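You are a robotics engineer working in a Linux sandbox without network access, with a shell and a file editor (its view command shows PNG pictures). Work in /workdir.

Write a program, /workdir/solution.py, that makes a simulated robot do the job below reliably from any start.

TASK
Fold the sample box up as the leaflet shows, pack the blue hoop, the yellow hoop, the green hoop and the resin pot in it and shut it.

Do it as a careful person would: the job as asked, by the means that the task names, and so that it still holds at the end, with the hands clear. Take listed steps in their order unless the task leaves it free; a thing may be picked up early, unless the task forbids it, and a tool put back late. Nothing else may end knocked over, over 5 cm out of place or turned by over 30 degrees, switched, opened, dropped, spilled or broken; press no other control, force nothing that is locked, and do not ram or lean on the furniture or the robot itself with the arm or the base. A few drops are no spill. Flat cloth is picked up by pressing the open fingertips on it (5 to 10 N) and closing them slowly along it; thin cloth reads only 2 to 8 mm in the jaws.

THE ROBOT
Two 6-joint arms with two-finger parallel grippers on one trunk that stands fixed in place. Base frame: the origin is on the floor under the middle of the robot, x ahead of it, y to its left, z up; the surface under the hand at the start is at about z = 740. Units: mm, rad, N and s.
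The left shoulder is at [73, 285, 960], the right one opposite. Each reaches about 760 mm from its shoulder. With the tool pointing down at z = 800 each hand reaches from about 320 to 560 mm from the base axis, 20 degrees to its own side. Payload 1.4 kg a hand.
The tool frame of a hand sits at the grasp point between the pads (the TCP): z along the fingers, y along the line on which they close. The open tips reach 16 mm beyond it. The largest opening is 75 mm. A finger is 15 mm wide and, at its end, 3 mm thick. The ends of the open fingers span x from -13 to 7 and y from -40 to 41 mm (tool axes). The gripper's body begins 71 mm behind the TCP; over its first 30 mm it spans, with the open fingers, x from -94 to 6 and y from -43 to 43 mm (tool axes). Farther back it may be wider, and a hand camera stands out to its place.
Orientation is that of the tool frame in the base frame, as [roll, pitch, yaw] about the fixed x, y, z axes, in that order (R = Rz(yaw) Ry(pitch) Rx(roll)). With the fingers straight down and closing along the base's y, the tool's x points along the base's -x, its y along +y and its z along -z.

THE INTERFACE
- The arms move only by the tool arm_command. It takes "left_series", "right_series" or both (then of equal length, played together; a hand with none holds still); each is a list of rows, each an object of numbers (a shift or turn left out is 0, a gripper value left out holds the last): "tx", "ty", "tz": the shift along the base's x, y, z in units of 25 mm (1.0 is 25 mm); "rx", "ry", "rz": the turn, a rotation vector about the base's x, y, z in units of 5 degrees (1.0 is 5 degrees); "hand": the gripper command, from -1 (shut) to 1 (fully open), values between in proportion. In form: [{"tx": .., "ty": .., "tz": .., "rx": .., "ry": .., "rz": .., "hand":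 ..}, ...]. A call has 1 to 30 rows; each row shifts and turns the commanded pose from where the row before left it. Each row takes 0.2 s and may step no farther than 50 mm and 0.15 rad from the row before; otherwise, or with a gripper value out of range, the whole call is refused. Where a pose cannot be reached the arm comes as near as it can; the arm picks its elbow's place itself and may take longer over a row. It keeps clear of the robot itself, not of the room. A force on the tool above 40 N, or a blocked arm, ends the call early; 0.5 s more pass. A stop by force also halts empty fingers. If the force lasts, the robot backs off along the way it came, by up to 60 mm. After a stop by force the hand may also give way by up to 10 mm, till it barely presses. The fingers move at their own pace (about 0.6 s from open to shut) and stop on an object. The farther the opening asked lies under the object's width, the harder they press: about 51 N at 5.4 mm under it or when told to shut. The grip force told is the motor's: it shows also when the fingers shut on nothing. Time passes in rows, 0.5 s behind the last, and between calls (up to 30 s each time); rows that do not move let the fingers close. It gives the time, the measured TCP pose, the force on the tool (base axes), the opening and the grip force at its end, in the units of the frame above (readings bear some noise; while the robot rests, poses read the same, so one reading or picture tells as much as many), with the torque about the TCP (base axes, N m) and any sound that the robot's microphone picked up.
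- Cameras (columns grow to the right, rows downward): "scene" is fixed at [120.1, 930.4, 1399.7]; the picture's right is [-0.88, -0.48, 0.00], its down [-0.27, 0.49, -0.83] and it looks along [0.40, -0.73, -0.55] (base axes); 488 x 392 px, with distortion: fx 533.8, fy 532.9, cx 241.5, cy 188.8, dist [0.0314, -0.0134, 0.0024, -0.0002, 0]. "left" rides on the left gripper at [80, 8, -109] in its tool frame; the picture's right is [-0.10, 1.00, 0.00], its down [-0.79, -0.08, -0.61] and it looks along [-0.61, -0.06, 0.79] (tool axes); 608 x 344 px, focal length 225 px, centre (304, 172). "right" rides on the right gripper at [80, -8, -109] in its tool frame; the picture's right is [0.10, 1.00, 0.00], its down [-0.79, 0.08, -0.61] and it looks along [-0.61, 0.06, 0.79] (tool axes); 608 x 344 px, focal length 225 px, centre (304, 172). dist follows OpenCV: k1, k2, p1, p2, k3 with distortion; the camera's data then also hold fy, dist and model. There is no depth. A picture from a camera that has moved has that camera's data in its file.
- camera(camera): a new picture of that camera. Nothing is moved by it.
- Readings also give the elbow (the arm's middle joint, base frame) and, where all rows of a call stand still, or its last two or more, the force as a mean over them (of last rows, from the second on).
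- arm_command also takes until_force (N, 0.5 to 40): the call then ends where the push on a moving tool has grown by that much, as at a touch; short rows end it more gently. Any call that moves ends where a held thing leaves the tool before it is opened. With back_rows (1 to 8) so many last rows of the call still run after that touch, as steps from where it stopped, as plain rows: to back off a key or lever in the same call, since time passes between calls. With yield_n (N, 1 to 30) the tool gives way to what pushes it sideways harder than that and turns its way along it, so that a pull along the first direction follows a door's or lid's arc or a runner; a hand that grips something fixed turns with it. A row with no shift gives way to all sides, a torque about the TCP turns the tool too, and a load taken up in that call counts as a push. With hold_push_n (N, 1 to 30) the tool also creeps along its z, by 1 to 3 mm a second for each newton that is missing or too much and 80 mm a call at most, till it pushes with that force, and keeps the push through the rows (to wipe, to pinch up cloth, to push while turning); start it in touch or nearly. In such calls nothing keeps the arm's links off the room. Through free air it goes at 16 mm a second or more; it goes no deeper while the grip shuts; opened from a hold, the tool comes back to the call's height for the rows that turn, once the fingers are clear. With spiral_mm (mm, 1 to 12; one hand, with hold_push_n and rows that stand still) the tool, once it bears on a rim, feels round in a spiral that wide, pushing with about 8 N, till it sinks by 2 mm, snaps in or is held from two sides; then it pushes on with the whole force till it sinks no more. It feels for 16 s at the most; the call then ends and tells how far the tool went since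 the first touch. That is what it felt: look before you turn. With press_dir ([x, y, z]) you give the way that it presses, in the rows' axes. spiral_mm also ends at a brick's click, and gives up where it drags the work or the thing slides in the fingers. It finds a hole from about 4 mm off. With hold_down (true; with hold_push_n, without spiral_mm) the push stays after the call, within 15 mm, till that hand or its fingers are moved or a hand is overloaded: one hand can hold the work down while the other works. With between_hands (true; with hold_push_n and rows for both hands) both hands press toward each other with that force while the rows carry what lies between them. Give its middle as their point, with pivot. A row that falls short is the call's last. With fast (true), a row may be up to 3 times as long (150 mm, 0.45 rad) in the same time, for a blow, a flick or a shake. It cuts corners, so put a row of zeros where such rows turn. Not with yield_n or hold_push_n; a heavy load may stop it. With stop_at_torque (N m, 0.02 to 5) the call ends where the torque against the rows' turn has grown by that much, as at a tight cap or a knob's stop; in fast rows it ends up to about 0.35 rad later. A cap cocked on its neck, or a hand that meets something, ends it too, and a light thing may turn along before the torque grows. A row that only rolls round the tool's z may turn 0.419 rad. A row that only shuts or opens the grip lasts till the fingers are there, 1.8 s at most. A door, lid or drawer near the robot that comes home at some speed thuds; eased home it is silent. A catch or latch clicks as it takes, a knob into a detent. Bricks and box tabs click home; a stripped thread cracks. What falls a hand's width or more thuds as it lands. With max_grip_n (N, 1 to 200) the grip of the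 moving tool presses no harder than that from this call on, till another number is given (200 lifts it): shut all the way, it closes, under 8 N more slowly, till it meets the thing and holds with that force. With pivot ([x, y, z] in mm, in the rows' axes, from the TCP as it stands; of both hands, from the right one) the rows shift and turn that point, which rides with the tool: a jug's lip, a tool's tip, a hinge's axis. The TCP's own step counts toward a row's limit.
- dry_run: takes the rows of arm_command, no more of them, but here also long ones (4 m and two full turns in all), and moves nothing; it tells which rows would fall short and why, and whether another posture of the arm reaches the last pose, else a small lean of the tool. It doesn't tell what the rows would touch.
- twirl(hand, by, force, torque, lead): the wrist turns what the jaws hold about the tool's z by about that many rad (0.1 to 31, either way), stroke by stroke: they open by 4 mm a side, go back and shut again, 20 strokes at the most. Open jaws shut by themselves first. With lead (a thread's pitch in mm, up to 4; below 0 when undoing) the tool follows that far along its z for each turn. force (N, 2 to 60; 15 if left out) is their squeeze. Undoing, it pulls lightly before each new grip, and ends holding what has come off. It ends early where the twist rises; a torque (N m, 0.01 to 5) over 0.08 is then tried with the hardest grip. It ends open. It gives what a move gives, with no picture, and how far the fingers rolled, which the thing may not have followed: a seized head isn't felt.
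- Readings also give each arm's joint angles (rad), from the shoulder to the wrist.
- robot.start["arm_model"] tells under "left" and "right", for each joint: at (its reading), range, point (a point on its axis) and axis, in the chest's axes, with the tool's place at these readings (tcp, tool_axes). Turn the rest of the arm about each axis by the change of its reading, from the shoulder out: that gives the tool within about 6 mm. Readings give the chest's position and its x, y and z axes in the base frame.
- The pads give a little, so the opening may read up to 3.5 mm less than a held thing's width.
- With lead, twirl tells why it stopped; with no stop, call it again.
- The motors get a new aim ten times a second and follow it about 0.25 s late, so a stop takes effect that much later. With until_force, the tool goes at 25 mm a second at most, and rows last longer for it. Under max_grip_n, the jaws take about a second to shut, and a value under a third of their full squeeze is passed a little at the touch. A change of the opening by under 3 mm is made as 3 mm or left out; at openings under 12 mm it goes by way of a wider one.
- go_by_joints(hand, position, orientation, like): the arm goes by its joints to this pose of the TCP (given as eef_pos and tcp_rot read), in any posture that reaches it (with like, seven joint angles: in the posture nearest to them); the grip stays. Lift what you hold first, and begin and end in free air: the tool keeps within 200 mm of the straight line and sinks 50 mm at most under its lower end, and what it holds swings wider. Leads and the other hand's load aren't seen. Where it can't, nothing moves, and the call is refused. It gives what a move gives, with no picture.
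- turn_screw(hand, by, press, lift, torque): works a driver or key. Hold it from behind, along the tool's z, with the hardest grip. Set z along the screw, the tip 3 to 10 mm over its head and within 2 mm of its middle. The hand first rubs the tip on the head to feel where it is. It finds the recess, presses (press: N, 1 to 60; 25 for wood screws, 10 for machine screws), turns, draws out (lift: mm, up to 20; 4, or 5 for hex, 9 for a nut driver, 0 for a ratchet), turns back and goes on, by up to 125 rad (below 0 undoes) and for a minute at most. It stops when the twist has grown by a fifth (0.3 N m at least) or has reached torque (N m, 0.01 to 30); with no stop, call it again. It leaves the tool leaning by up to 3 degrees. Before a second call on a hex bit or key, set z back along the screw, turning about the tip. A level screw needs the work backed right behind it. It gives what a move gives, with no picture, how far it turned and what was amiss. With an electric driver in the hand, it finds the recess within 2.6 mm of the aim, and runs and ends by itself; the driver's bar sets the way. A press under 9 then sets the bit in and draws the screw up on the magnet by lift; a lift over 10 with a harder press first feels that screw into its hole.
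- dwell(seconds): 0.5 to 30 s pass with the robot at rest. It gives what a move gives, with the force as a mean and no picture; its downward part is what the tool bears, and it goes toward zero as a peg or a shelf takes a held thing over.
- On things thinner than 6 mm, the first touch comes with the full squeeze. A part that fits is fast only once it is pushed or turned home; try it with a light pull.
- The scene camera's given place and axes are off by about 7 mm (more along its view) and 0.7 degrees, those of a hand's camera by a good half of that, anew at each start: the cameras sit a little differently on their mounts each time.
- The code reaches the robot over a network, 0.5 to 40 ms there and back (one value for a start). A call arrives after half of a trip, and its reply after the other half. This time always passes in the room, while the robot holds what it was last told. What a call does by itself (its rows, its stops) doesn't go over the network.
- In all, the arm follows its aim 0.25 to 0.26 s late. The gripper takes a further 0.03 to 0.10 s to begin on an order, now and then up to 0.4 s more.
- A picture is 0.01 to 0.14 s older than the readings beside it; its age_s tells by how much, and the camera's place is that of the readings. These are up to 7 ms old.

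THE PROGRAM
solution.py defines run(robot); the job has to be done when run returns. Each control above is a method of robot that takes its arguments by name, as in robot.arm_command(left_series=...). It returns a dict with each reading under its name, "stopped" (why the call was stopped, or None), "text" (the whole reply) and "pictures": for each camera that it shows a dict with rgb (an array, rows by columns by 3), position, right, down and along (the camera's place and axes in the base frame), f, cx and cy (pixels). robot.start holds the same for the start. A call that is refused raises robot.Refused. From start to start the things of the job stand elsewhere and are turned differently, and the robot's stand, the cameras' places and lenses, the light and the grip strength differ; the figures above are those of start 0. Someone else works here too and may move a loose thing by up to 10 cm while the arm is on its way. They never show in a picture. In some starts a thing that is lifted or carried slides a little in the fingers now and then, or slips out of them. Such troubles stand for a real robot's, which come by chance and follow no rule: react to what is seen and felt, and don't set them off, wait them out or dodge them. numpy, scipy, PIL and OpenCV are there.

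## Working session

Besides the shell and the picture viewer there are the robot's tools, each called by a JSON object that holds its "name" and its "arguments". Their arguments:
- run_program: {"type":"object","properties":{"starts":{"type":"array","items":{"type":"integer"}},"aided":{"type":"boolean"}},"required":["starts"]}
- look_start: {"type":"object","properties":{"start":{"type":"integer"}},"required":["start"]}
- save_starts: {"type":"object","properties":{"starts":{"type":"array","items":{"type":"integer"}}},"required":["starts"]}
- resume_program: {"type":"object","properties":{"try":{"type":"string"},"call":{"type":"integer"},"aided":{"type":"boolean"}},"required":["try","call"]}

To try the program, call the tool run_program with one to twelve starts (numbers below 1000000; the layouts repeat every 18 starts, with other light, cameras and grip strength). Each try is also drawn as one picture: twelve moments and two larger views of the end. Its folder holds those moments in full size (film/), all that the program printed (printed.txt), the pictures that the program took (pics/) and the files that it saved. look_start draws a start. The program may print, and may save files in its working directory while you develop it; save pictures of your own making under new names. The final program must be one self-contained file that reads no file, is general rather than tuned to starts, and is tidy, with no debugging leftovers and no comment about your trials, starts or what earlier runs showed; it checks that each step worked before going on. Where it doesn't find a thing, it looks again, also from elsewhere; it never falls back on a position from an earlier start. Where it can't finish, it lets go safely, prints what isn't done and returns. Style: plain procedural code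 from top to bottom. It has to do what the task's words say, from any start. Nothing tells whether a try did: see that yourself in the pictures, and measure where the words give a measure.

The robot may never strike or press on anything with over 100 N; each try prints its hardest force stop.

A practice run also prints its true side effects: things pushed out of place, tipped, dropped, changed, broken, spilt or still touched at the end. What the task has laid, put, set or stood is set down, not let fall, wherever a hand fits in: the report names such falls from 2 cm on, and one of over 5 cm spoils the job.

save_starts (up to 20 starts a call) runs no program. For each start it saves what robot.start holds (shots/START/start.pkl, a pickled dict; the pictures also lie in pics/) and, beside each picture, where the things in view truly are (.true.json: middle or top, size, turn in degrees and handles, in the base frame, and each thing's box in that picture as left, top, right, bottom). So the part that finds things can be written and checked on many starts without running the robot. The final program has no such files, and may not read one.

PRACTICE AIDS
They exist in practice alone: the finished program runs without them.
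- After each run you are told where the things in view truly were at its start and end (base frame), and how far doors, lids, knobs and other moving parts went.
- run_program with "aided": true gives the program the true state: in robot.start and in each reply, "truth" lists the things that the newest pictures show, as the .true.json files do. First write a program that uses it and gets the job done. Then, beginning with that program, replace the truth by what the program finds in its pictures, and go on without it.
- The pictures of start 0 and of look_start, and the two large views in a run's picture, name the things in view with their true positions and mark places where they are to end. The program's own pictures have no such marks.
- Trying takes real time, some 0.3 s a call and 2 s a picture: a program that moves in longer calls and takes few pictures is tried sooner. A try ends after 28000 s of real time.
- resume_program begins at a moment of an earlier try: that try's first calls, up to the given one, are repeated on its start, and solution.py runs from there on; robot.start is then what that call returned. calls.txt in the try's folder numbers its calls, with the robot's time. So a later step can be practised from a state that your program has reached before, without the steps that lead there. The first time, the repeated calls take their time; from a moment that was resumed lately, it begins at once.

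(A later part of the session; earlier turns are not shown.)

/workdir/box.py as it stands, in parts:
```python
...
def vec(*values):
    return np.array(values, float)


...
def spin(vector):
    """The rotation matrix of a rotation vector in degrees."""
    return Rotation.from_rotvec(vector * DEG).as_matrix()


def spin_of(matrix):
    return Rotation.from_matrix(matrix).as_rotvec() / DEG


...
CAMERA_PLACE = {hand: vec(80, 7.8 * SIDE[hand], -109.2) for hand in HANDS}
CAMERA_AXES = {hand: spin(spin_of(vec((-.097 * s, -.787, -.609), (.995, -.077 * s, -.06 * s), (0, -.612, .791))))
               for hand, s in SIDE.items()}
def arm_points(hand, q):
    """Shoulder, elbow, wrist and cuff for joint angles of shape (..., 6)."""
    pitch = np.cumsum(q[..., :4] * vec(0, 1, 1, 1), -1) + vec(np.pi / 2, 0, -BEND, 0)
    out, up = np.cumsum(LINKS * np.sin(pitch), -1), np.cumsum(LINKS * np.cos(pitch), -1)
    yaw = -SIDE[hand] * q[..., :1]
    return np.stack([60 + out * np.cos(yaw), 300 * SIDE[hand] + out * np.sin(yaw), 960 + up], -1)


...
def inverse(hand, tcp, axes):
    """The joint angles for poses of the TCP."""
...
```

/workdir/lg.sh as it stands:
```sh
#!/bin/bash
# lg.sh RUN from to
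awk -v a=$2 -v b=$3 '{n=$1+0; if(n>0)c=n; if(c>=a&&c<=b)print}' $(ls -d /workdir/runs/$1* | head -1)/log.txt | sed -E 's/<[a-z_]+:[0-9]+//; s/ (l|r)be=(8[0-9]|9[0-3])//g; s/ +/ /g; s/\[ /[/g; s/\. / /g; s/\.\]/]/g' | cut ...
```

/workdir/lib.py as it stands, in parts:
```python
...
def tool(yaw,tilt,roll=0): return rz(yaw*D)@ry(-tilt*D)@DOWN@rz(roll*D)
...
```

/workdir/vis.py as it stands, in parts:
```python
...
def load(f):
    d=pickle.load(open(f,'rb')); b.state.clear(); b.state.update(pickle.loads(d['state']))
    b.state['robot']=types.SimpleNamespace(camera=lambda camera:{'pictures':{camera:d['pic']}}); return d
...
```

```bash
cd /workdir && ./lg.sh 095_start3 0 30 330; cat src/p2*.py
```

```text
1 3s travel:339 R 6 [-269.1 -467.3 190 ] e [-0.6 -1.2 2.7] F [2 -0 1] o75.1 g0 | 
2 8s travel:339 L 18 [68.2 105.9 109.7] e [-0.3 -1.8 0.6] F [-3 -0 0] o75.1 g0 | 
4 10s travel:339 L 10 [-16.4 20.8 73.5] e [-0.9 3 -0.2] F [1 -0 -0] o75.1 g0 | 
6 13s travel:339 L 8 [27.7 -52.3 63.3] e [-0 -5.3 -0.1] F [-2 1 0] o75.1 g0 | 
8 16s travel:339 L 13 [22.4 -111.8 90.3] e [15.5 -19.7 -9.2] F [-1 0 -0] o75.1 g0 | 
9 17s make_up:290 | 
11 18s travel:339 L 26 [-95.9 96.1 106.1] e [128.9 -197 -13.3] F [-2 2 0] o75.1 g0 | left hand out of reach, approached as far as the arm can: row 2 (row 2: joint 4 at its end (1 is at the shoulder); short by 16.0 mm and 0.105 rad) 
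ERR 11 File "solution.py", line 339, in travel go(hand, way, step=45, turn=8, settle=True, **options) File "solution.py", line 295, in go drive({hand: way}, **options) File "solution.py", line 276, in drive raise RuntimeError(f'the arm was held up ({stop or "out of reach"})') RuntimeError: the arm was held up (out of reach) 
12 23s travel:339 L 21 [-133.4 189.3 190 ] e [-3.9 0.7 -0.3] F [1 -1 0] o75.1 g0 | 
13 27s travel:339 L 9 [40.3 45 95.6] e [-2.6 0.1 -0.6] F [-2 0 -1] o75.1 g0 | 
15 31s travel:339 L 16 [27.7 -52.3 63.3] e [-0.5 -1.4 0.7] F [-0 1 0] o75.1 g0 | 
17 34s travel:339 L 10 [-105.2 42.3 105 ] e [-0.6 2.3 -1.9] F [0 -0 -1] o75.1 g0 | 
19 39s travel:339 L 22 [22.4 -111.8 90.3] e [18.9 -24.3 -4 ] F [0 1 0] o75.1 g0 | 
20 40s make_up:290 | 
22 43s travel:339 L 13 [127.2 -68.1 93 ] e [-67.3 5.8 -13.9] F [4 -2 -1] o75.1 g0 | left hand out of reach, approached as far as the arm can: row 9 (row 9: joint 4 at its end (1 is at the shoulder); short by 8.0 mm and 0.105 rad) 
ERR 22 File "solution.py", line 339, in travel go(hand, way, step=45, turn=8, settle=True, **options) File "solution.py", line 295, in go drive({hand: way}, **options) File "solution.py", line 276, in drive raise RuntimeError(f'the arm was held up ({stop or "out of reach"})') RuntimeError: the arm was held up (out of reach) 
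FAILED find_blank the arm was held up (out of reach)


# ---------------------------------------------------------------- the box

CARD = 2.8


def mirrored(*half):
    return [*half, *[(u, -v) for u, v in reversed(half)]]


def lay_out_panels():
    """Each panel's parent, a point of its crease, the way out from there and its outline in the flat blank."""
    panels = {
        'floor': (None, (0, 0), U, mirrored((-69.1, 86.5), (69, 86.5))),
        'front wall': ('floor', (-69.1, 0), -U, mirrored((-117, 87.5), (-69.1, 87.5))),
        'wall top': ('front wall', (-117, 0), -U, mirrored((-123.8, 83.5), (-117, 83.5))),
        'inner wall': ('wall top', (-123.8, 0), -U, mirrored((-171.3, 80.7), (-123.8, 83.5))),
        'back wall': ('floor', (69, 0), U, mirrored((69, 87), (117.4, 87))),
        'lid': ('back wall', (117.4, 0), U, mirrored((117.4, 83), (245.4, 83))),
        'lid flap': ('lid', (245.4, 0), U, mirrored((245.4, 77), (284.2, 65)))}
    for side, s in SIDE.items():
        for name, parent, crease, out, outline in (
                ('tab', 'inner wall', (-171.3, 0), -U, ((-171.3, 29), (-174.3, 31), (-174.3, 64), (-171.3, 66))),
                ('side', 'floor', (0, 86.5), V * s, ((-67, 86.5), (-67, 135), (67, 135), (67, 86.5))),
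                ('front ear', side + ' side', (-65.7, 0), -U,
                 ((-65.7, 90), (-126, 90), (-126, 122.5), (-104.5, 133), (-65.7, 133))),
                ('back ear', side + ' side', (65.7, 0), U,
                 ((65.7, 90), (120.7, 90), (120.7, 122.5), (101, 133), (65.7, 133))),
                ('lid wing', 'lid', (195, 81.7), V * s,
                 ((124, 81.7), (125.5, 92), (130, 98.5), (145, 110.5), (166, 122), (222.5, 122), (237.5, 81.7)))):
            panels[f'{side} {name}'] = (parent, vec(*crease) * (1, s), out, vec(*outline) * (1, s))
    return {name: (parent, vec(*crease, CARD / 2), out, vec(*[(u, v, CARD / 2) for u, v in outline]))
            for name, (parent, crease, out, outline) in panels.items()}


def rim_of(corners):
    """Points every 4 mm round a polygon, and the rim's direction at each, which is zero at the corners."""
    points, directions = [], []
    for start, end in zip(corners, np.roll(corners, -1, 0)):
        shares = np.linspace(0, 1, 1 + int(np.linalg.norm(end - start) / 4), endpoint=False)[:, None]
        points.append(start + (end - start) * shares)
        directions.append(unit(end - start) * (shares > 0))
    return np.vstack(points), np.vstack(directions)


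PANELS = lay_out_panels()
RIMS = {name: rim_of(panel[3]) for name, panel in PANELS.items()}
FLAT = dict.fromkeys(PANELS, 0.)
FRONT = ('front wall', 'wall top', 'inner wall')
LOCKED = dict.fromkeys((*FRONT, 'left side', 'right side', 'left front ear', 'right front ear'), 90.)


def lineage(name):
    return [] if name is None else [name] + lineage(PANELS[name][0])


def panel_poses(angles):
    """For each panel, the shift and the turn that take it from the flat blank to its folded place."""
    poses = {None: (ZERO, np.eye(3))}
    for name, (parent, crease, out, _) in PANELS.items():
        shift, turn = poses[parent]
        folded = turn @ spin(np.cross(out, UP) * angles[name])
        poses[name] = (shift + turn @ crease - folded @ crease, folded)
    return poses


def set_box(x, y, yaw):
    state['box'] = (vec(x, y, TABLE), spin(UP * yaw))


def box_pose():
    origin, frame = state['box']
    return vec(origin[0], origin[1], np.arctan2(frame[1, 0], frame[0, 0]) / DEG)


# ---------------------------------------------------------------- seeing

def prepare(camera, picture):
    """A picture with its camera's pose and with maps of its light and of where it shows card (1) or none (-1)."""
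    rgb, focal, centre = picture['rgb'], picture['f'], vec(picture['cx'], picture['cy'])
    if 'dist' in picture:
        lens = vec((focal, 0, centre[0]), (0, picture['fy'], centre[1]), (0, 0, 1))
        rgb = cv2.undistort(rgb, lens, vec(*picture['dist']), None, lens * vec(1, focal / picture['fy'], 1))
    axes = spin(spin_of(vec(picture['right'], picture['down'], picture['along']).T))
    view = {'focal': focal, 'centre': centre, 'pose': (vec(*picture['position']), axes)}
    if camera in HANDS:
        tool = axes @ CAMERA_AXES[camera].T
        view['joints'] = inverse(camera, view['pose'][0] - tool @ CAMERA_PLACE[camera], tool)
        view['pose'] = true_camera(camera, view['joints'], state['errors'][camera])
    rgb = cv2.GaussianBlur(rgb.astype(np.float32), (0, 0), .7)
    if camera not in state['white']:
        state['white'][camera] = np.median(rgb[rgb[..., 2] >= np.percentile(rgb[..., 2], 85)], 0)
    rgb = view['rgb'] = rgb / state['white'][camera]
    light = view['light'] = rgb.mean(2)
    tint = view['tint'] = (rgb[..., 0] - rgb[..., 2]) / (3 * light + .15)
    card = np.clip((tint - .055) / .035, -1, 1)
    view['card'] = card * (light > np.where(card > 0, .15, .42)) * (tint < .22)
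    return view


def take(camera):
    return prepare(camera, state['robot'].camera(camera=camera)['pictures'][camera])


def project(view, pose, points):
    """The pixels of points for a camera of this pose; those behind it lie far outside the picture."""
    local = (points - pose[0]) @ pose[1]
    return view['centre'] + view['focal'] * local[..., :2] / np.maximum(local[..., 2:], 5)


def pixel_values(image, pixels):
    return map_coordinates(image, [pixels[..., 1], pixels[..., 0]], order=1, cval=0)


def outline(view, pose, angles):
    """The box's outline as the camera sees it: its points, their panels and the outward normals in the picture."""
    height, width = view['light'].shape
    mask = np.zeros((2 * height, 2 * width), np.uint8)
    poses, faces, tangents, owners = panel_poses(angles), [], [], []
    for name, (points, directions) in RIMS.items():
        shift, turn = poses[name]
        both = shift + (points[:, None] + vec(UP, -UP) * CARD / 2) @ turn.T
        ahead = (both[:, 0] - pose[0]) @ pose[1][:, 2] > 15
        if ahead.any():
            corners = (project(view, pose, both[ahead]).reshape(-1, 2) * 32).astype(np.int32)
            cv2.fillConvexPoly(mask, cv2.convexHull(corners), 1, shift=4)
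        keep = ahead & directions.any(1)
        faces.append(both[keep])
        tangents.append(directions[keep] @ turn.T)
        owners += [name] * keep.sum()
    faces, tangents = np.vstack(faces), np.vstack(tangents)
    pixels = project(view, pose, faces)
    along = project(view, pose, faces[:, 0] + tangents) - pixels[:, 0]
    normals = unit(along[:, ::-1] * (1, -1) + 1e-9)
    faces, pixels, normals = np.vstack([faces] * 2), np.vstack([pixels] * 2), np.vstack([normals, -normals])
    outer = np.arange(len(faces)), np.einsum('nfk,nk->nf', pixels, normals).argmax(1)
    covered = pixel_values(mask, 2 * (pixels[outer][:, None] + normals[:, None] * vec(-1.5, 1, 2.5, 4.5)[:, None]))
    free = (covered == (1, 0, 0, 0)).all(1)
    return faces[outer][free], np.array(owners * 2)[free], normals[free], mask[::2, ::2]


def edge_offsets(view, pixels, normals, reach):
    """How far along the normals card gives way to the table, and for which pixels it does so within reach."""
    offsets = np.arange(-reach - 3, reach + 3.1, .5)
    lines = pixels[:, None] + normals[:, None] * offsets[:, None]
    card, light, tint = (pixel_values(view[key], lines) for key in ('card', 'light', 'tint'))
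    colour = tint * (light + .05)
    drop = (colour[:, 4:-8] - colour[:, 8:-4]) * (card[:, :-12] > .3) * (card[:, 12:] < -.3)
    peak = np.clip(drop.argmax(1), 1, drop.shape[1] - 2)
    before, at, after = (drop[np.arange(len(peak)), peak + k] for k in (-1, 0, 1))
    found = (at > .015) & (at >= before) & (at >= after)
    return offsets[peak + 6] + .25 * (before - after) / np.minimum(before - 2 * at + after, -1e-5), found


def fit_box(view, pose, angles, pivot, spread, bends, reaches):
    """Fits the box's outline to a picture; gives the camera's pose in the box's frame, the angles and the support.

    The box may turn about the pivot and shift, with the spread as standard deviations, and its creases may
    give by the bends. The support is the number of outline points on an edge, and their share.
    """
    spread = np.r_[spread, list(bends.values())]
    change, fitted, turned = np.zeros(len(spread)), pose, dict(angles)
    for reach in reaches:
        points, owners, normals, _ = outline(view, fitted, turned)
        pixels = project(view, fitted, points)
        offsets, found = edge_offsets(view, pixels, normals, reach)
        inward = ((pixels - view['centre']) * normals).sum(1) / view['focal']
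        depth = (points - fitted[0]) @ fitted[1][:, 2]
        slope = np.c_[normals, -inward] @ fitted[1].T * (view['focal'] / depth)[:, None]
        columns, poses = [np.cross(points - pivot, slope) * DEG, slope], panel_poses(turned)
        for name in bends:
            (shift, turn), (_, crease, out, _) = poses[name], PANELS[name]
            moved = np.isin(owners, [other for other in PANELS if name in lineage(other)])
            columns.append(np.cross(points - shift - turn @ crease, slope) @ turn @ np.cross(out, UP) * DEG * moved)
        slopes, step = np.column_stack(columns), 0 * change
        for _ in range(4):
            weighted = slopes.T * found / (1 + ((offsets - slopes @ step) / (.3 + reach / 6)) ** 2) / (1 + reach / 2)
            step = np.linalg.solve(weighted @ slopes + np.diag(spread ** -2), weighted @ offsets - change / spread ** 2)
        change += step
        back = spin(-change[:3])
        fitted = (pivot + back @ (pose[0] - pivot - change[3:6]), back @ pose[1])
        turned.update({name: angles[name] + bend for name, bend in zip(bends, change[6:])})
    beside = pixel_values(view['card'], pixels[:, None] + normals[:, None] * vec(-3, 3)[:, None])
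    support = (found & (abs(offsets) < 1.5)).sum()
    return fitted, turned, (support, support / max(1, support, (abs(beside) > .3).all(1).sum()))


def search(view, image, inside, outside, around, reach, step, turns):
    """The place (x, y, yaw) round a given one at which a shape has the image high inside and low outside."""
    shifts = np.arange(-reach, reach + .1, step)
    places = vec(*itertools.product(around[0] + shifts, around[1] + shifts, [TABLE]))
    image, best = cv2.GaussianBlur(image, (0, 0), 1.5), (-np.inf,)
    for yaw in around[2] + turns:
        pixels = project(view, view['pose'], places[:, None] + np.vstack([inside, outside]) @ spin(UP * yaw).T)
        values = cv2.remap(image, pixels.astype(np.float32), None, cv2.INTER_NEAREST)
        scores = values[:, :len(inside)].mean(1) - values[:, len(inside):].mean(1)
        best = max(best, (scores.max(), *places[scores.argmax(), :2], yaw))
    return vec(*best[1:])


def search_box(view, reach, step, turns):
    """Looks for the box, folded as it is, round the place where it was."""
    above = {'focal': 400, 'centre': vec(300, 300), 'light': np.zeros((600, 600))}
    eye = to_box(*view['pose'])[0]
    pose = (eye, axes_of(unit(np.cross(U, U * 55 - eye)), unit(U * 55 - eye)))
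    above['focal'] = np.linalg.norm(eye - U * 55) * .8
    points, _, normals, _ = outline(above, pose, state['angles'])
    points, aside = points[::4], normals[::4] @ pose[1][:, :2].T
    sight = points - eye
    aside = unit(aside - sight * aside[:, 2:] / sight[:, 2:]) * (4 + .6 * step)
    set_box(*search(view, view['card'], points - aside, points + aside, box_pose(), reach, step, turns))


def fit_flat(view):
    """The pose of the camera over the flat blank, from the picture alone, or None."""
    pose = to_box(*view['pose'])
    pivot = pose[0] + pose[1][:, 2] * 150
    pose, _, (count, share) = fit_box(view, pose, FLAT, pivot, vec(4, 4, 4, 25, 25, 25), {},
                                      (30, 30, 20, 20, 12, 8, 5, 3, 3, 3))
    return pose if count > 70 and share > .75 else None


def fingertips(view):
    """The pixels of the open fingers' tips, in a hand's own picture."""
    tips = []
    for left in (215, 335):
        patch = cv2.resize(view['light'][125:185, left:left + 60], None, fx=4, fy=4)
        dark = patch < (np.percentile(patch[-20:], 8) + min(np.median(patch[:20]), .7)) / 2
        dark = cv2.morphologyEx(dark.astype(np.uint8), cv2.MORPH_OPEN, np.ones((7, 7)))
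        count, labels, stats, _ = cv2.connectedComponentsWithStats(dark)
        if count < 2:
            return np.full((2, 2), np.nan)
        rows, columns = np.nonzero(labels == 1 + stats[1:, cv2.CC_STAT_AREA].argmax())
        tips.append((left + (columns[rows < rows.min() + 14].mean() + .5) / 4 - .5, 124.5 + rows.min() / 4))
    return vec(*tips)


def solve_errors(sightings):
    """Finds the errors of both arms and the blank's place that best explain the views of the blank."""
    tip_corners = vec((6.5, -39.4, 16), (6.5, 39.4, 16))
    usual = np.r_[[3] * 6, [10] * 3, [.5] * 3, [4] * 3]

    def misfits(guess):
        set_box(*guess[:3])
        out = []
        for hand, errors in zip(HANDS, guess[3:].reshape(2, -1)):
            out.append(errors / usual)
            for view in sightings[hand]:
                (place, axes), seen = to_box(*true_camera(hand, view['joints'], errors)), view['seen']
                out += [spin_of(seen[1] @ axes.T) / .3, place - seen[0] + 150 * (axes - seen[1])[:, 2]]
            if sightings[hand]:
                mount = (CAMERA_PLACE[hand] + errors[12:], spin(errors[9:12]) @ CAMERA_AXES[hand])
                tips = np.nanmedian([view['tips'] for view in sightings[hand]], 0)
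                out.append(np.nan_to_num(project(sightings[hand][0], mount, tip_corners) - tips).ravel() / .4)
        return np.concatenate(out)

    guess = np.r_[box_pose(), state['errors']['left'], state['errors']['right']]
    guess = least_squares(misfits, guess, loss='soft_l1', f_scale=2, x_scale=np.r_[10, 10, 2, usual, usual],
                          max_nfev=15).x
    set_box(*guess[:3])
    for hand, errors in zip(HANDS, guess[3:].reshape(2, -1)):
        q = joints_for(hand, *state[hand]['aim'])
        state['errors'][hand] = errors
        tcp, axes = true_tool(hand, q, errors)
        state[hand]['aim'] = (tcp + axes @ TIP, axes)


def viewpoints(hand, count):
    """Poses from which the hand's camera sees the blank well, in postures as unlike each other as can be."""
    random = np.random.default_rng(0)
    axes = ATTITUDES[random.integers(len(ATTITUDES), size=6000)]
    tips = random.uniform((-130, -130, 60), (130, 130, 110), (len(axes), 3))
    eyes, sights = tips + axes @ (CAMERA_PLACE[hand] - TIP), axes @ CAMERA_AXES[hand]
    corners = np.vstack([PANELS[name][3] for name in PANELS if 'ear' in name or 'wing' in name or 'wall' in name])
    local = (corners - eyes[:, None]) @ sights
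    x, y = local[..., 0] / np.maximum(local[..., 2], 1), local[..., 1] / np.maximum(local[..., 2], 1)
    shown = ((abs(x) < 1.3) & (y > -.72) & (y < np.where(abs(x) < .7, 0, .3))).mean(1)
    good = (lean(axes[:, 2, 2]) > 52) & (postures(hand, tips[:, None], axes[:, None])[:, 0] > .12)
    spheres = postures(hand, tips, axes, 75)
    good &= ((spheres[..., 0] - spheres[..., 3] > 175) | (spheres[..., 2] - spheres[..., 3] > 870)).all(1)
    other = room_taken(OTHER[hand], [aim_of(OTHER[hand])], 75)
    for *centre, radius in other[other[:, 3] > 17]:
        good &= (np.linalg.norm(spheres[..., :3] - centre, axis=-1) - spheres[..., 3] > radius + 30).all(1)
    good &= shown >= min(.6, np.percentile(shown[good], 60))
    tips, axes = tips[good], axes[good]
    joints = vec(*[joints_for(hand, *to_base(*pose)) for pose in zip(tips, axes)]) * (1, 1.5, 1, 1.5, 1.5, .6)
    chosen = [int(np.argmax(shown[good] - .3 * np.linalg.norm(joints - joints.mean(0), axis=1)))]
    while len(chosen) < count:
        chosen.append(cdist(joints, joints[chosen]).min(1).argmax())
    chosen[1:] = sorted(chosen[1:], key=lambda index: joints[index, 5])
    return [(tips[index], axes[index]) for index in chosen]


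def find_blank():
    """Finds the flat blank and measures on it how the arms and their cameras differ from their readings."""
    sightings = {hand: [] for hand in HANDS}
    first = {camera: prepare(camera, picture) for camera, picture in state['robot'].start['pictures'].items()}
    search_box(first['scene'], 260, 13, np.arange(0, 360, 5))
    for hand in HANDS:
        park(OTHER[hand])
        for pose in viewpoints(hand, 9):
            travel(hand, *pose, 75)
            view, before = take(hand), state['box']
            if len(sightings[hand]) < 2:
                search_box(view, 72, 8, np.arange(-12, 13, 3))
            view.update(seen=fit_flat(view), tips=fingertips(view))
            state['box'] = before
            if view['seen']:
                sightings[hand].append(view)
                solve_errors(sightings)
        if len(sightings[hand]) < 5:
            raise RuntimeError('the flat blank was not found')
    state['first x'] = box_pose()[0]
    park('right')


def rim_contrast(view, pose, angles, name):
    """How sharply the light changes across a panel's free edges, which also shows them in front of other card."""
    name = name.replace('wall top', 'inner wall')
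    (points, directions), (_, crease, out, _), (shift, turn) = RIMS[name], PANELS[name], panel_poses(angles)[name]
    free = directions.any(1) & ((points - crease) @ out > 12)
    pixels, ahead = (project(view, pose, shift + (points + directions * k)[free] @ turn.T) for k in (0, 1))
    lines = pixels[:, None] + unit((ahead - pixels)[:, None, ::-1] * (1, -1) + 1e-9) * np.arange(-3, 4)[:, None]
    light, card = pixel_values(view['light'], lines[:, 1:-1]), pixel_values(view['card'], lines)
    seen = (card.max(1) > .5) & (abs(card[:, [0, -1]]) > .3).all(1)
    return np.where(seen, np.minimum(abs(np.diff(np.log(light + .05))).sum(1), .5), .1).mean()


def likeliest_angle(view, pose, angles, name):
    """The angle of a panel that best fits the card and the edges in the picture; in doubt, the expected one."""
    def score(angle):
        trial = {**angles, name: angle}
        cover = (outline(view, pose, trial)[3] * view['card']).sum()
        return cover + 2500 * rim_contrast(view, pose, trial, name) - 2 * abs(angle - angles[name])

    return max(range(-60 if 'ear' in name else 0, 130, 3), key=score)


def expect(angles):
    """Notes the angles that panels should have come to; the next look tells whether they have."""
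    state['angles'].update(angles)
    state['doubtful'] = [*dict.fromkeys([*state['doubtful'], *angles])]


def note_lock():
    """Notes that the tabs are home, which holds the front wall, the sides and their front ears square."""
    state['angles'].update(LOCKED)
    state.update(locked=LOCKED, doubtful=[name for name in state['doubtful'] if name not in LOCKED])


def look(hand):
    """Measures the box's place and angles with a hand's camera; the doubtful panels may be at any angle."""
    view, before, doubtful = take(hand), state['box'], state['doubtful']
    spread = vec(.4, .4, 3, 8, 8, 1.5)
    bends = {name: 4 for name, angle in state['angles'].items()
             if (angle or name in doubtful) and name not in state['locked']}
    for reach, step, turn in ((0, 0, 0), (36, 6, 12), (130, 10, 45)):
        state['box'] = before
        if reach:
            search_box(view, reach, step, np.arange(-turn, turn + 1, 3))
        tip, angles = where(hand)[0], dict(state['angles'])
        pose = fit_box(view, to_box(*view['pose']), angles, tip, spread, {}, (14, 10, 6))[0]
        for name in doubtful:
            angles[name] = likeliest_angle(view, pose, angles, name)
        pose, angles, (count, share) = fit_box(view, pose, angles, tip, spread, bends, (8, 5, 3, 3))
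        state['support'] = count, share
        if count > 35 and share > .65:
            frame, tip = view['pose'][1] @ pose[1].T, measured(hand)[0]
            yaw = np.arctan2(frame[1, 0], frame[0, 0]) / DEG
            set_box(*(tip - spin(UP * yaw) @ (pose[0] + (tip - view['pose'][0]) @ frame))[:2], yaw)
            state.update(angles=angles, doubtful=[])
            return True
    state['box'] = before
    return False


def viewpoint(hands, target, distance, direction=-UP):
    """The hand and its pose from which the camera best looks at a point in this direction, past the fingers."""
    plans = []
    for hand in hands:
        sights = ATTITUDES @ CAMERA_AXES[hand] @ unit(vec(0, -.3, 1))
        tips = target - distance * sights - ATTITUDES @ (CAMERA_PLACE[hand] - TIP)
        costs = 90 - lean(sights @ direction) + 8 * np.linalg.norm(ATTITUDES - aim_of(hand)[1], axis=(1, 2))
        cost, index = cheapest(hand, tips[:, None], ATTITUDES[:, None], costs, margin=.1)
        plans.append((cost, hand, tips[index], ATTITUDES[index]))
    return min(plans, key=lambda plan: plan[0])[1:]


def view_from_above(hand, target, distance):
    park(OTHER[hand])
    _, tip, axes = viewpoint([hand], target, distance)
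    rise(hand, min(tip[2], 90))
    travel(hand, tip, axes, 75)


def observe(hand):
    """Looks at the box from where the hand is and, where that isn't enough, from elsewhere."""
    if look(hand):
        return
    for target, distance in ((U * 20, 330), (U * 70, 400), (-U * 30, 400)):
        view_from_above(hand, target, distance)
        if look(hand):
            return
    raise RuntimeError('the box was lost from sight')


BOARD = vec(80, 85, 8)


def match_board(view, around, reach, step, turns):
    """The place of the grey board in a picture, near a given one."""
    grey = np.clip((.76 - view['light']) / .08, -1, 1) * (view['light'] > .36)
    grey = np.where(view['card'] > .5, -1, grey).astype(np.float32)
    square = rim_of(vec((-80, -80, 0), (-80, 80, 0), (80, 80, 0), (80, -80, 0)))[0][::4] / 80
    inside, outside = (square * (BOARD + margin) + UP * BOARD[2] for margin in (-2 - step * .7, 2 + step * .7))
    return search(view, grey, inside, outside, around, reach, step, turns)


def find_board():
    """Finds the board with the things, to the right of the blank, so that the box can be kept clear of it."""
    board = box_pose() * (1, 1, 0) - (0, 270, 0)
    for reach, step, turns in ((180, 12, np.arange(0, 90, 9)), (60, 6, np.arange(0, 180, 6))):
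        view_from_above('right', to_box(vec(*board[:2], TABLE), DOWN)[0], 380)
        view = take('right')
        board = match_board(view, board, reach, step, turns)
    state['board'] = match_board(view, board, 8, 2, np.arange(-4, 5, 2))
```

```bash
cd /workdir; ls runs/095_start3 runs/095_start3/pics; head -c 2500 runs/095_start3/calls.txt; cat kin.py | head -60
```

```text
runs/095_start3:
calls.txt
film
film.png
log.txt
pics
printed.txt
solution.py

runs/095_start3/pics:
000_left.json
000_left.png
000_right.json
000_right.png
000_scene.json
000_scene.png
004_left.json
004_left.png
006_left.json
006_left.png
009_left.json
009_left.png
012_left.json
012_left.png
018_left.json
018_left.png
020_left.json
020_left.png
023_left.json
023_left.png
027_left.json
027_left.png
1 2.7 s arm_command
2 7.5 s arm_command
3 7.5 s camera
4 10.4 s arm_command
5 10.4 s camera
6 12.8 s arm_command
7 12.8 s camera
8 16.1 s arm_command
9 17.4 s dwell
10 17.4 s camera
11 18.5 s arm_command
12 23.3 s arm_command
13 26.9 s arm_command
14 26.9 s camera
15 30.8 s arm_command
16 30.9 s camera
17 33.6 s arm_command
18 33.6 s camera
19 38.8 s arm_command
20 40.0 s dwell
21 40.0 s camera
22 42.6 s arm_command
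import numpy as np
from scipy.spatial.transform import Rotation as Rot
LO=np.array([-2.583,-1.536,0.035,-1.536,0.035,-2.059]); HI=np.array([3.019,2.059,3.054,1.536,3.107,2.059])
def rx(a): c,s=np.cos(a),np.sin(a); return np.array([[1,0,0],[0,c,-s],[0,s,c]])
def ry(a): c,s=np.cos(a),np.sin(a); return np.array([[c,0,s],[0,1,0],[-s,0,c]])
def rz(a): c,s=np.cos(a),np.sin(a); return np.array([[c,-s,0],[s,c,0],[0,0,1]])
SG={'left':-1,'right':1}
FORE=np.hypot(245,60); BEND=np.arctan2(60,245)
def fk(h,q,full=False):
    g=SG[h]; b=np.array([60,-300*g,960.]); A=rz(g*q[0])
    s=b+A@[20,0,0]; e=s+A@ry(q[1])@[0,0,264]; w=e+A@ry(q[1]+q[2]-BEND)@[0,0,FORE]
    B=A@ry(q[1]+q[2]+q[3]); c=w+B@[0,0,74]
    R=B@rx(g*(q[4]-np.pi/2))@rz(g*q[5])
    p=c+R@[44,0,166.4]
    return (p,R,(s,e,w,c)) if full else (p,R)
def ik(h,p,R):
    g=SG[h]; c=np.asarray(p)-R@[44,0,166.4]-[60,-300*g,960.]
    a=np.arctan2(c[1],c[0]); M=rz(-a)@R; z=M[:,2]
    pit=np.arctan2(z[0],z[2])%(2*np.pi); b=-np.arcsin(np.clip(z[1],-1,1))
    N=rx(-b)@ry(-pit)@M
    r=np.hypot(c[0],c[1])-20-74*np.sin(pit); zz=c[2]-74*np.cos(pit); d=np.hypot(r,zz)
    k=(d*d-264**2-FORE**2)/(2*264*FORE); e=np.arccos(np.clip(k,-1,1))
    q2=np.arctan2(r,zz)-np.arctan2(FORE*np.sin(e),264+FORE*np.cos(e)); q3=e+BEND
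    q=np.array([g*a,q2,q3,pit-q2-q3,np.pi/2+g*b,g*np.arctan2(N[1,0],N[0,0])])
    return q,min((q-LO).min(),(HI-q).min(),(264+FORE-d)/100)
if __name__=='__main__':
    from dev import *
    for i in (0,1,8,16):
        s=start(i)
        for h in SG:
            q=np.delete(s[h+'_joint angles'],2); p,R=fk(h,q); R0=Rot.from_euler('xyz',s[h+'_tcp_rot'])
            print(h,(p-s[h+'_eef_pos']).round(1),np.degrees((Rot.from_matrix(R)*R0.inv()).as_rotvec()).round(2),(ik(h,p,R)[0]-q).round(4))
    print(fk('left',[0.257, 0.483, 1.339, 1.307, 1.58, 0.274]),Rot.from_euler('xyz',[3.136, 0.014, -3.124]).as_matrix())
```

```bash
cd /workdir && cat src/p3*.py src/p4*.py
```

```text
# ---------------------------------------------------------------- folding a flat panel up

def rest_angle(angle):
    """The angle to which a crease springs back after a fold to this one."""
    return .583 * (angle - 14.6)


def panel_length(name):
    _, crease, out, corners = PANELS[name]
    return ((corners - crease) @ out).max() + (panel_length('inner wall') if name == 'wall top' else 0)


def compass_pose(name, stance, inset, opening, roll, press=0, height=0):
    """The waypoint with the inner fingertip inset from a panel's crease and the hand rolled inward about it."""
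    (_, crease, out, _), (side, slant, offset) = PANELS[name], stance
    inner = crease - out * inset + np.cross(UP, out) * offset + UP * (CARD / 2 + height + 2 * sin(max(roll, 0)))
    axes = axes_of(side * ray(out, roll), ray(out, roll - 90)) @ spin(-V * slant)
    tip = inner + ray(out, roll) * opening / 2 - axes[:, 0] * 4 * np.sign(slant)
    return tip, axes, np.r_[-UP * press, np.cross(inner - tip, -UP * press) * np.interp(roll, (-2, 4), (.3, 1))]


def compass_arc(length, inset, start, goal, most=38):
    """Rows of (panel's angle, hand's roll, opening) in which the outer finger takes a panel toward the goal."""
    rows, roll, half = [], np.interp(start, (40, 55), (-2.6, 3)), CARD / 2
    for angle in np.arange(start, max(start + 5, goal) + .1):
        x, z = inset + length * cos(angle), length * sin(angle) - half
        if not rows:
            depth = z * cos(roll) - x * sin(roll)
        sticking = (np.arctan2(z, x) - np.arcsin(min(1, depth / np.hypot(x, z)))) / DEG
        on_face = np.arctan2(.68 * length * sin(angle) - half * cos(angle) - half,
                             inset + .68 * length * cos(angle) + half * sin(angle)) / DEG
        if sticking > most and angle - most < 55:
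            break
        if rows and angle < 100:
            roll = min(most, max(roll, sticking, min(roll + 2, angle - 60)))
        elif rows:
            roll = min(most, np.clip(on_face, roll - 1, roll + 1))
        edge = x * cos(roll) + z * sin(roll)
        if edge < 3:
            break
        rows.append((angle, roll, edge + half * sin(angle - roll) if angle < 90 + roll else
                     (inset * sin(angle) + half * (1 + cos(angle))) / sin(angle - roll)))
    return vec(*rows)


def compass_plan(name, goal):
    """The inset and the arc of the next pass over a panel."""
    length, start = panel_length(name), max(0, state['angles'][name])
    inset = min(length + 6, 67 - length * cos(start)) if start > 10 else 7
    return inset, compass_arc(length, inset, start, min(goal, 82 if start < 30 else 132 if inset < length - 9 else 180))


def compass_pass(hand, name, stance, inset, arc):
    """Presses the inner fingertip on the card while the outer finger folds the panel, and lets it spring back."""
    def pose(opening, roll, press=0):
        return compass_pose(name, stance, inset, opening, roll, press, height)

    def bite(angle, roll):
        return np.interp(angle - roll, (50, 65), (1, 0))

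    (start, roll, opening), height, slack = arc[0], 0, 0
    rest = max(start, rest_angle(arc[-1, 0]))
    wide = min(75, opening + 9)
    tip, axes, _ = pose(wide, roll)
    travel(hand, tip - axes[:, 2] * 55, axes, wide)
    height = touch(hand, tip, axes)
    expect({name: start if height > 6 else rest})
    if height > 6:
        return let_go(hand)
    go(hand, [pose(wide, roll, 13)])
    if start < 45:
        go(hand, [pose(opening + 2, roll, 13)], opening=25, max_grip_n=10)
        slack = grip(hand, 25, 10) - opening
    pace = np.maximum(abs(np.diff(arc[:, 1])) / np.where(arc[1:, 1] < 3, 1.2, 3.5), abs(np.diff(arc[:, 2])) / 3.1)
    pace = np.r_[0, np.cumsum(pace)]
    rows = vec(*[np.interp(np.linspace(0, pace[-1], int(pace[-1]) + 2), pace, column) for column in arc.T]).T
    for part in np.array_split(rows, min(len(rows), max(3, len(rows) // 6))):
        way = [(*pose(opening + slack * bite(angle, roll), roll, 19), opening + (slack - 3) * bite(angle, roll))
               for angle, roll, opening in part]
        go(hand, way, step=9, max_grip_n=10 if part[0, 0] - part[0, 1] < 55 else 22)
        if bite(*part[-1, :2]) == 1:
            slack = opening_of(hand) - part[-1, 2]
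    back = [(opening + slack * bite(angle, roll), roll) for angle, roll, opening in rows[::-1] if angle > rest + 3]
    go(hand, [(*pose(opening, roll, 12), opening) for opening, roll in back], step=9, max_grip_n=200)
    wide = min(75, back[-1][0] + 8)
    tip, axes, push = pose(wide, back[-1][1], 6)
    go(hand, [(tip, axes, push, wide), (tip - axes[:, 2] * 5, axes), (tip - axes[:, 2] * 50, axes)], step=12,
       settle=True)


def fold(name, goal, enough):
    """Folds a panel in passes as far as the goal, until it stays at an angle that is enough."""
    def trial(*stance):
        return [compass_pose(name, stance, *pose) for pose in
                ((7, 65, -2.5), (20, 55, 38), (45, 25, 38), (7, 65, 0, 0, 72), (70, 75, 5, 0, 145))]

    offsets = (0,) if name == 'wall top' or 'wing' in name else (-30, 0, 30)
    if state['angles'][name] >= enough:
        return
    _, hand, stance, _ = choose(HANDS, [(1, -1), range(-15, 36, 5), offsets], trial,
                                lambda side, slant, offset: abs(slant - 14) * .4 + abs(offset) * .2, opening=70)
    park(OTHER[hand])
    for _ in range(9):
        hover(hand, *compass_pose(name, stance, 70, 75, 5)[:2], 75, 150)
        observe(hand)
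        if state['angles'][name] >= enough:
            return
        compass_pass(hand, name, stance, *compass_plan(name, goal))
    raise RuntimeError(f'the {name} does not stay up')


def raise_sides():
    for side in HANDS:
        fold(side + ' side', 132, 58)


def raise_wings_and_flap():
    for name, goal, enough in (('left lid wing', 176, 89), ('right lid wing', 176, 89), ('lid flap', 110, 47)):
        fold(name, goal, enough)
        bring_lid_within_reach(2.2)


# ---------------------------------------------------------------- sliding the box

def rim_points():
    poses = panel_poses(state['angles'])
    return np.vstack([poses[name][0] + points @ poses[name][1].T for name, (points, _) in RIMS.items()])


def route(*places):
    """Places (x, y, yaw) in small steps from where the box is through the given ones."""
    stops = [box_pose()]
    for place in places:
        stops += list(np.linspace(stops[-1], place, 2 + int((abs(place - stops[-1]) / (25, 25, 10)).max()))[1:])
    return stops


def board_gap(place, points):
    """How far these points of the box are from the board with the box at this place."""
    x, y, yaw = state['board']
    local = (vec(place[0] - x, place[1] - y, 0) + points @ spin(UP * place[2]).T) @ spin(UP * yaw)
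    return np.linalg.norm(np.maximum(abs(local) - BOARD, 0)[:, :2], axis=1).min()


def clear_route(nearest, *places):
    """The route through places (x, yaw), at the least y from the nearest on that keeps the box off the board."""
    points = rim_points()
    room = min(18, board_gap(box_pose(), points) - 1)
    for y in range(nearest, 300, 5):
        stops = route(*[vec(x, y, yaw) for x, yaw in places])
        if min(board_gap(stop, points) for stop in stops) >= room:
            return stops
    raise RuntimeError('there is no room to slide the box')


def carry(stops):
    """Pinches a side wall and slides the box along a route."""
    def pinch_way(side, u, flip, slant):
        tip, axes = vec(u, side * (86.5 + splay), 29), spin(V * slant) @ axes_of(V * flip)
        way = [(shift + turn @ tip, turn @ axes) for shift, turn in moves]
        return [(tip + UP * 50, axes), *way, (way[-1][0] + UP * 50, way[-1][1])]

    splay = 20 * max(0, cos(min(state['angles'][side + ' side'] for side in HANDS)))
    moves = [(to_box(vec(x, y, TABLE), DOWN)[0], spin(UP * (yaw - stops[0][2]))) for x, y, yaw in stops]
    _, hand, _, way = choose(HANDS, [(1, -1), (-25, 0, 25), (1, -1), range(-30, 31, 10)], pinch_way,
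                             lambda side, u, flip, slant: abs(slant) * .3 + abs(u) * .1, opening=36)
    park(OTHER[hand])
    hover(hand, *way[0], 40 + splay)
    go(hand, way[1:2], step=15)
    grip(hand, 0, 15)
    go(hand, way[2:-1], step=20, turn=7, settle=True)
    grip(hand, 36 + splay)
    go(hand, way[-1:])
    set_box(*stops[-1])
    view_from_above(hand, U * 30, 330)
    observe(hand)


def slide_box(nearest, *places, slack=1):
    """Brings the box to the last of the places (x, yaw), by way of the others while it has yet to turn."""
    for _ in range(4):
        stops = clear_route(nearest, *(places if abs(box_pose()[2] - places[-1][1]) > 25 else places[-1:]))
        if (abs(stops[-1] - stops[0]) < vec(12, 20, 5) * slack).all():
            return
        carry(stops)
    raise RuntimeError('the box could not be brought within reach')


def bring_front_within_reach():
    slide_box(70, (max(400, state['first x'] - 65), -8))


def bring_lid_within_reach(slack=1):
    near = max(280, state['first x'] - 70)
    slide_box(-20, (near, 10), (near, 70), (max(365, state['first x'] - 80), 90), slack=slack)


# ---------------------------------------------------------------- holding

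def pressing_pose(hand, spots, costs, avoid):
    """The cost and the pose with which the shut fingers best press down on one of the spots."""
    costs = costs + .5 * (90 - lean(ATTITUDES[:, 2] @ STIFF_LINE))
    some = np.argsort(costs)[:5000:2]
    tips, axes = np.repeat(spots, len(some), 0), np.tile(ATTITUDES[some], (len(spots), 1, 1))
    cost, index = cheapest(hand, tips[:, None] + vec(ZERO, UP * 30), axes[:, None], np.tile(costs[some], len(spots)),
                           avoid, margin=.2, room=36)
    return cost, (tips[index] + UP * overhang(axes[index], -UP), axes[index])


def holding_pose(hand, spots, avoid, swept=()):
    """The same for holding the box down, clear of its walls and of the points through which they swing."""
    walls = [(*to_base(point, DOWN)[0], -8) for point in (*rim_points()[::2], *swept) if point[2] > 30]
    return pressing_pose(hand, spots, 0, obstacles(avoid, *walls))


def press(hand, tip, axes, force, height=75):
    """Sets the shut fingers on a spot and leaves them pressing there."""
    hover(hand, tip, axes, 0, height)
    touch(hand, tip, axes)
    go(hand, [(*aim_of(hand), -UP * force)])


def hold_box(plan, spots, swept=()):
    """Picks the hand for a piece of work, brings it over its first pose and holds the box with the other.

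    For a hand, the plan gives the cost, poses that it passes, and details, which are returned with the hand.
    """
    choices = []
    for hand in HANDS:
        cost, poses, details = plan(hand)
        poses = [(poses[0][0] * (1, 1, 0) + UP * 75, poses[0][1]), *poses]
        if cost < 500:
            more, hold = holding_pose(OTHER[hand], spots, room_taken(hand, poses, 56), swept)
            choices.append((cost + more, hand, poses[0], details, hold))
    cost, hand, first, details, hold = min(choices, key=lambda choice: choice[0], default=[np.inf] * 5)
    if cost > 500:
        raise RuntimeError('the box is out of reach')
    park(OTHER[hand])
    hover(hand, *first, 50)
    press(OTHER[hand], *hold, 18)
    return hand, details


def release_and_look(hand, target):
    let_go(OTHER[hand])
    view_from_above(hand, target, 290)
    observe(hand)


# ---------------------------------------------------------------- the sides

def overbend_way(side, start, goal, flip, slant):
    """The way in which the shut fingers push a side wall over and down, inward."""
    way, out = [], V * side
    for angle in (start - 15, *np.linspace(start, goal, 14)):
        roll, inward = np.interp(angle, (70, 135), (-32, 0)), ray(out, angle + 90)
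        axes = axes_of(flip * ray(out, roll), ray(out, roll - 90)) @ spin(-V * slant)
        tip = out * 86.5 + UP * CARD / 2 + 38 * ray(out, angle) - inward * (CARD / 2 + overhang(axes, inward))
        way.append((tip, axes, inward * np.interp(angle, (start, 135, 150), (0, 3, 18))))
    return [(way[0][0] - way[0][1][:, 2] * 45, way[0][1])] + way


def plan_overbend(hand, *aim):
    cost, _, _, way = choose([hand], [(1, -1), range(-15, 36, 5)], lambda *stance: overbend_way(*aim, *stance),
                             lambda flip, slant: abs(slant - 10) * .4)
    return cost, way[::3], way


def set_sides_upright():
    """Bends each side so far over that it springs back to upright."""
    for side, sign in SIDE.items():
        name, ears, goals = side + ' side', [f'{side} {end} ear' for end in ('front', 'back')], [161, 163, 165]
        while state['angles'][name] < 78:
            if not goals:
                raise RuntimeError(f'the {name} does not stay upright')
            fold(name, 132, 55)
            aim = sign, state['angles'][name], goals.pop(0)
            hand, way = hold_box(lambda hand: plan_overbend(hand, *aim),
                                 [vec(u, -sign * v, CARD) for u in (-35, 0, 35) for v in (0, 25, 50)])
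            expect({name: 85, **dict.fromkeys(ears, -36)})
            go(hand, way[:2], step=15, settle=True, opening=0)
            for part in (way[2:11], way[11:]):
                go(hand, part, step=5)
            if where(hand)[0][2] < way[-1][0][2] - 9:
                let_go(hand)
            else:
                go(hand, [point[:2] for point in way[-2::-1]], step=9)
            release_and_look(hand, V * sign * 40)


# ---------------------------------------------------------------- the ears

def ear_frame(side, end, angle):
    """With a side at this angle: its ear's foot, and the ways up its crease, on along the side and inward."""
    return vec(end * 65.7, side * 86.5, CARD / 2), ray(V * side, angle), U * end, ray(V * side, angle + 90)


def twist_way(side, end, start, flip, slant, stop):
    """The way in which an ear, pinched by its faces, is turned inward with its side held upright."""
    way = []
    for angle in np.linspace(start, stop, 9):
        foot, up, flat, inward = ear_frame(side, end, np.interp(angle, (-5, 20), (90, 84)))
        out = flat * cos(angle) + inward * sin(angle)
        axes = spin(np.cross(out, up) * slant) @ axes_of(flip * np.cross(up, out), -up)
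        way.append((foot + 22 * up + out * (38 + .3 * slant + 5 * axes[:, 0] @ out), axes))
    return way


def sweep_point(side, end, flip, slant, angle, opening, clear=0):
    """The waypoint with one open finger on the back of an ear and the other inside the side wall."""
    wall = 91 if clear < 0 else np.interp(angle, (20, 60, 120, 165), (84, 78, 80, 91))
    foot, up, flat, inward = ear_frame(side, end, wall)
    axes = spin(np.cross(U, up) * slant) @ axes_of(flip * inward, -up)
    blade = vec(*[(x, y * flip, -back) for back in (0, 15 / cos(slant)) for x in (-4.5 - .95 * back, 4)
                  for y in (-1, 1 + .2 * back)]) @ axes.T
    blade -= np.outer(blade @ up, up)
    out, normal = flat * cos(angle) + inward * sin(angle), inward * cos(angle) - flat * sin(angle)
    weights = np.exp(blade @ (normal - .5 * out * (angle < 45)) / 2)
    contact = weights @ blade / weights.sum()
    tip = foot + 30 * up + 38 * out - contact - normal * (CARD / 2 + clear + ((blade - contact) @ normal).max())
    push = normal * angle / 50 if angle <= 120 else -flat * 3 * sin(angle)
    return tip - inward * (opening / 2 + 1), axes, push * (clear == 0), opening


def plan_ear(hand, start, side, end):
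    def trial(*stance):
        way = [sweep_point(side, end, *stance, *step) for step in ((0, 56), (90, 56), (170, 12), (70, 44, -.1))]
        way.append((vec(way[2][0][0] * .7, side * 58, 31), way[0][1]))
        return way + [(way[0][0] + UP * 45, way[0][1])]

    twisting, _, _, twist = choose([hand], [(start, start + 13), (1, -1), range(-20, 31, 5), (45, 60, 75, 90)],
                                   lambda *options: twist_way(side, end, *options),
                                   lambda first, flip, slant, stop: abs(slant) * .3 + (first - stop + 130) * .4,
                                   opening=56)
    sweeping, _, stance, sweep = choose([hand], [(1, -1), range(-10, 36, 5)], trial,
                                        lambda flip, slant: abs(slant - (24 if end < 0 else 10)) * .5, opening=56)
    if start > 8:
        return sweeping, sweep, (None, stance)
    return twisting + sweeping, twist[::2] + sweep + [(twist[-4][0] + UP * 55, twist[-4][1])], (twist, stance)


def twist_ear(hand, way):
    tip, axes = way[0]
    go(hand, [(tip - axes[:, 2] * 42, axes), (tip, axes)], step=15, settle=True, opening=56)
    grip(hand, 0, 25)
    go(hand, way[1:] + way[-2:-5:-1], step=6)
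    grip(hand, 40)
    go(hand, [(way[-4][0] + UP * 55, way[-4][1])])


def sweep_ear(hand, side, *stance):
    stance = side, *stance
    tip, axes = sweep_point(*stance, 0, 56, 3)[:2]
    hover(hand, tip - axes[:, 2] * 40, axes, 56)
    go(hand, [(tip - axes[:, 2] * 35, axes), (tip, axes)], step=15, settle=True)
    go(hand, [sweep_point(*stance, angle, 56) for angle in range(15, 106, 15)], step=6)
    go(hand, [sweep_point(*stance, *step) for step in ((120, 45), (135, 36), (150, 27), (165, 17), (172, 12))], step=4)
    way = [sweep_point(*stance, *step, -.1) for step in ((150, 25), (135, 33), (120, 39), (100, 44), (70, 44))]
    go(hand, way, step=6)
    middle = way[0][0] * (.5, 0, 1)
    go(hand, [(way[-1][0] + UP * 30, axes), (middle + V * side * 76 + UP * 30, axes), (middle + V * side * 76, axes)], step=15)
    go(hand, [(middle + V * side * v, axes) for v in (58, 72)], step=3)
    go(hand, [(middle + V * side * 72 + UP * 45, axes)], step=15)


def fold_ears(enough=72):
    for (side, sign), (end, way) in itertools.product(SIDE.items(), (('back', 1), ('front', -1))):
        name, tries = f'{side} {end} ear', 0
        while state['angles'][name] < enough:
            tries += 1
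            if tries > 4:
                raise RuntimeError(f'the {name} does not stay folded')
            spots = [vec(-way * u, -sign * v, CARD) for u in (0, 35, 93) for v in (-15, 20, 50)
                     if u < 60 or not state['locked']]
            hand, (twist, stance) = hold_box(lambda hand: plan_ear(hand, state['angles'][name], sign, way), spots)
            expect({name: 86})
            if twist:
                twist_ear(hand, twist)
            sweep_ear(hand, sign, way, *stance)
            release_and_look(hand, vec(way * 50, sign * 30, 0))


def square_back_ears():
    fold_ears(80)
```

```bash
cd /workdir && cat > t12.py <<'E'
import json,glob,numpy as np,box as b
np.set_printoptions(precision=3,suppress=True,linewidth=200)
for f in sorted(glob.glob('runs/095_start3/pics/*_left.json')):
    p=json.load(open(f))
    axes=b.spin(b.spin_of(b.vec(p['right'],p['down'],p['along']).T)); tool=axes@b.CAMERA_AXES['left'].T
    tcp=b.vec(*p['position'])-tool@b.CAMERA_PLACE['left']
    q=b.inverse('left',tcp,tool); print(f[-13:],tcp.round(0),q,b.arm_points('left',q)[1:].round(0).tolist())
E
python t12.py; cat runs/095_start3/pics/012_left.json; ./lg.sh 095_start8 28 50 260
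```

```text
000_left.json [301. 145. 976.] [0.495 0.192 1.627 1.314 1.563 0.485] [[122.0, 267.0, 1219.0], [344.0, 147.0, 1217.0], [344.0, 146.0, 1143.0]]
004_left.json [473. 316. 862.] [-0.145  0.599  1.518  0.991  1.056 -1.427] [[227.0, 324.0, 1178.0], [465.0, 359.0, 1102.0], [468.0, 359.0, 1028.0]]
006_left.json [430. 200. 820.] [ 0.273  0.241  2.422 -0.043  1.342 -1.879] [[140.0, 278.0, 1216.0], [300.0, 233.0, 1026.0], [335.0, 223.0, 962.0]]
009_left.json [495. 125. 811.] [ 0.656  0.813  1.597  0.614  2.147 -1.783] [[228.0, 171.0, 1141.0], [393.0, 44.0, 999.0], [400.0, 39.0, 926.0]]
012_left.json [524.  52. 831.] [ 0.738  1.408  0.344  1.51   2.155 -1.571] [[268.0, 111.0, 1003.0], [454.0, -58.0, 1018.0], [447.0, -52.0, 944.0]]
018_left.json [455. 243. 845.] [ 0.119  0.418  1.871  0.512  1.362 -0.628] [[186.0, 285.0, 1201.0], [409.0, 258.0, 1085.0], [433.0, 255.0, 1016.0]]
020_left.json [492. 127. 810.] [ 0.658  0.813  1.605  0.617  2.148 -1.771] [[228.0, 171.0, 1141.0], [392.0, 44.0, 998.0], [398.0, 39.0, 924.0]]
023_left.json [338. 201. 849.] [ 0.626 -0.07   2.624  0.161  1.816 -1.643] [[61.0, 299.0, 1223.0], [212.0, 190.0, 1053.0], [237.0, 172.0, 985.0]]
027_left.json [528.  47. 833.] [ 0.737  1.41   0.324  1.494  2.148 -1.581] [[268.0, 111.0, 1002.0], [454.0, -58.0, 1022.0], [449.0, -53.0, 948.0]]
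{"position": [545.6, 40.8, 964.0], "right": [0.6718, -0.7205, -0.172], "down": [-0.7184, -0.6903, 0.0854], "along": [-0.1802, 0.0662, -0.9814], "f": 225.0, "cx": 304.0, "cy": 172.0, "age_s": 0.036}28 59s travel:339 R 26 [3.6 -95.2 103.6] e [-1.6 -1.5 1.4] F [-1 -1 0] o74.9 g0 | 
30 62s travel:339 R 12 [-116.1 -124.8 63.5] e [-0.9 -4.5 -4.9] F [1 1 0] o74.9 g0 | 
32 66s travel:339 R 13 [-78.8 -127.7 110 ] e [-20.8 -13.9 -8.2] F [-1 -2 -0] o74.9 g0 | 
34 68s travel:339 R 7 [-129 -104.9 101.9] e [0.2 -2.2 4.9] F [-1 -1 0] o74.9 g0 | 
36 72s travel:339 R 10 [-67.2 -97.7 105.7] e [-3.1 2.1 -0.6] F [-0 2 1] o74.9 g0 | 
38 74s travel:339 R 7 [-43.7 -83.6 85.7] e [-15.1 -23.9 -33 ] F [1 1 1] o74.9 g0 | 
39 75s make_up:290 | 
40 76s make_up:290 | 
42 78s travel:339 R 18 [-172.5 -567.5 190 ] e [169.2 459.5 -53.9] F [-2 -1 1] o74.9 g0 | right hand out of reach, approached as far as the arm can: row 2 (row 2: the arm can't take that pose from this posture; short by 13.0 mm and 0.017 rad) 
ERR 42 File "solution.py", line 339, in travel go(hand, way, step=45, turn=8, settle=True, **options) File "solution.py", line 295, in go drive({hand: way}, **options) File "solution.py", line 276, in drive raise RuntimeError(f'the arm was held up ({stop or "o
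43 82s travel:339 R 16 [-172.5 -567.5 190 ] e [-11.2 -2.6 -6.7] F [1 -1 1] o74.9 g0 | 
44 84s travel:339 L 6 [-77.1 -26.3 81.2] e [-2.5 -2 -0.2] F [-2 -0 0] o74.9 g0 | 
46 88s travel:339 L 15 [65.2 -94.7 64.7] e [0.4 0.8 -0.6] F [-3 2 -1] o74.9 g0 | 
48 92s travel:339 L 17 [-88.7 39.8 75.4] e [-0.2 -0.5 0.4] F [1 -1 -1] o74.9 g0 | 
50 97s travel:339 L 17 [60.9 129.7 73.2] e [0.2 2.3 -1.2] F [-4 -1 -0] o74.9 g0 | 
```

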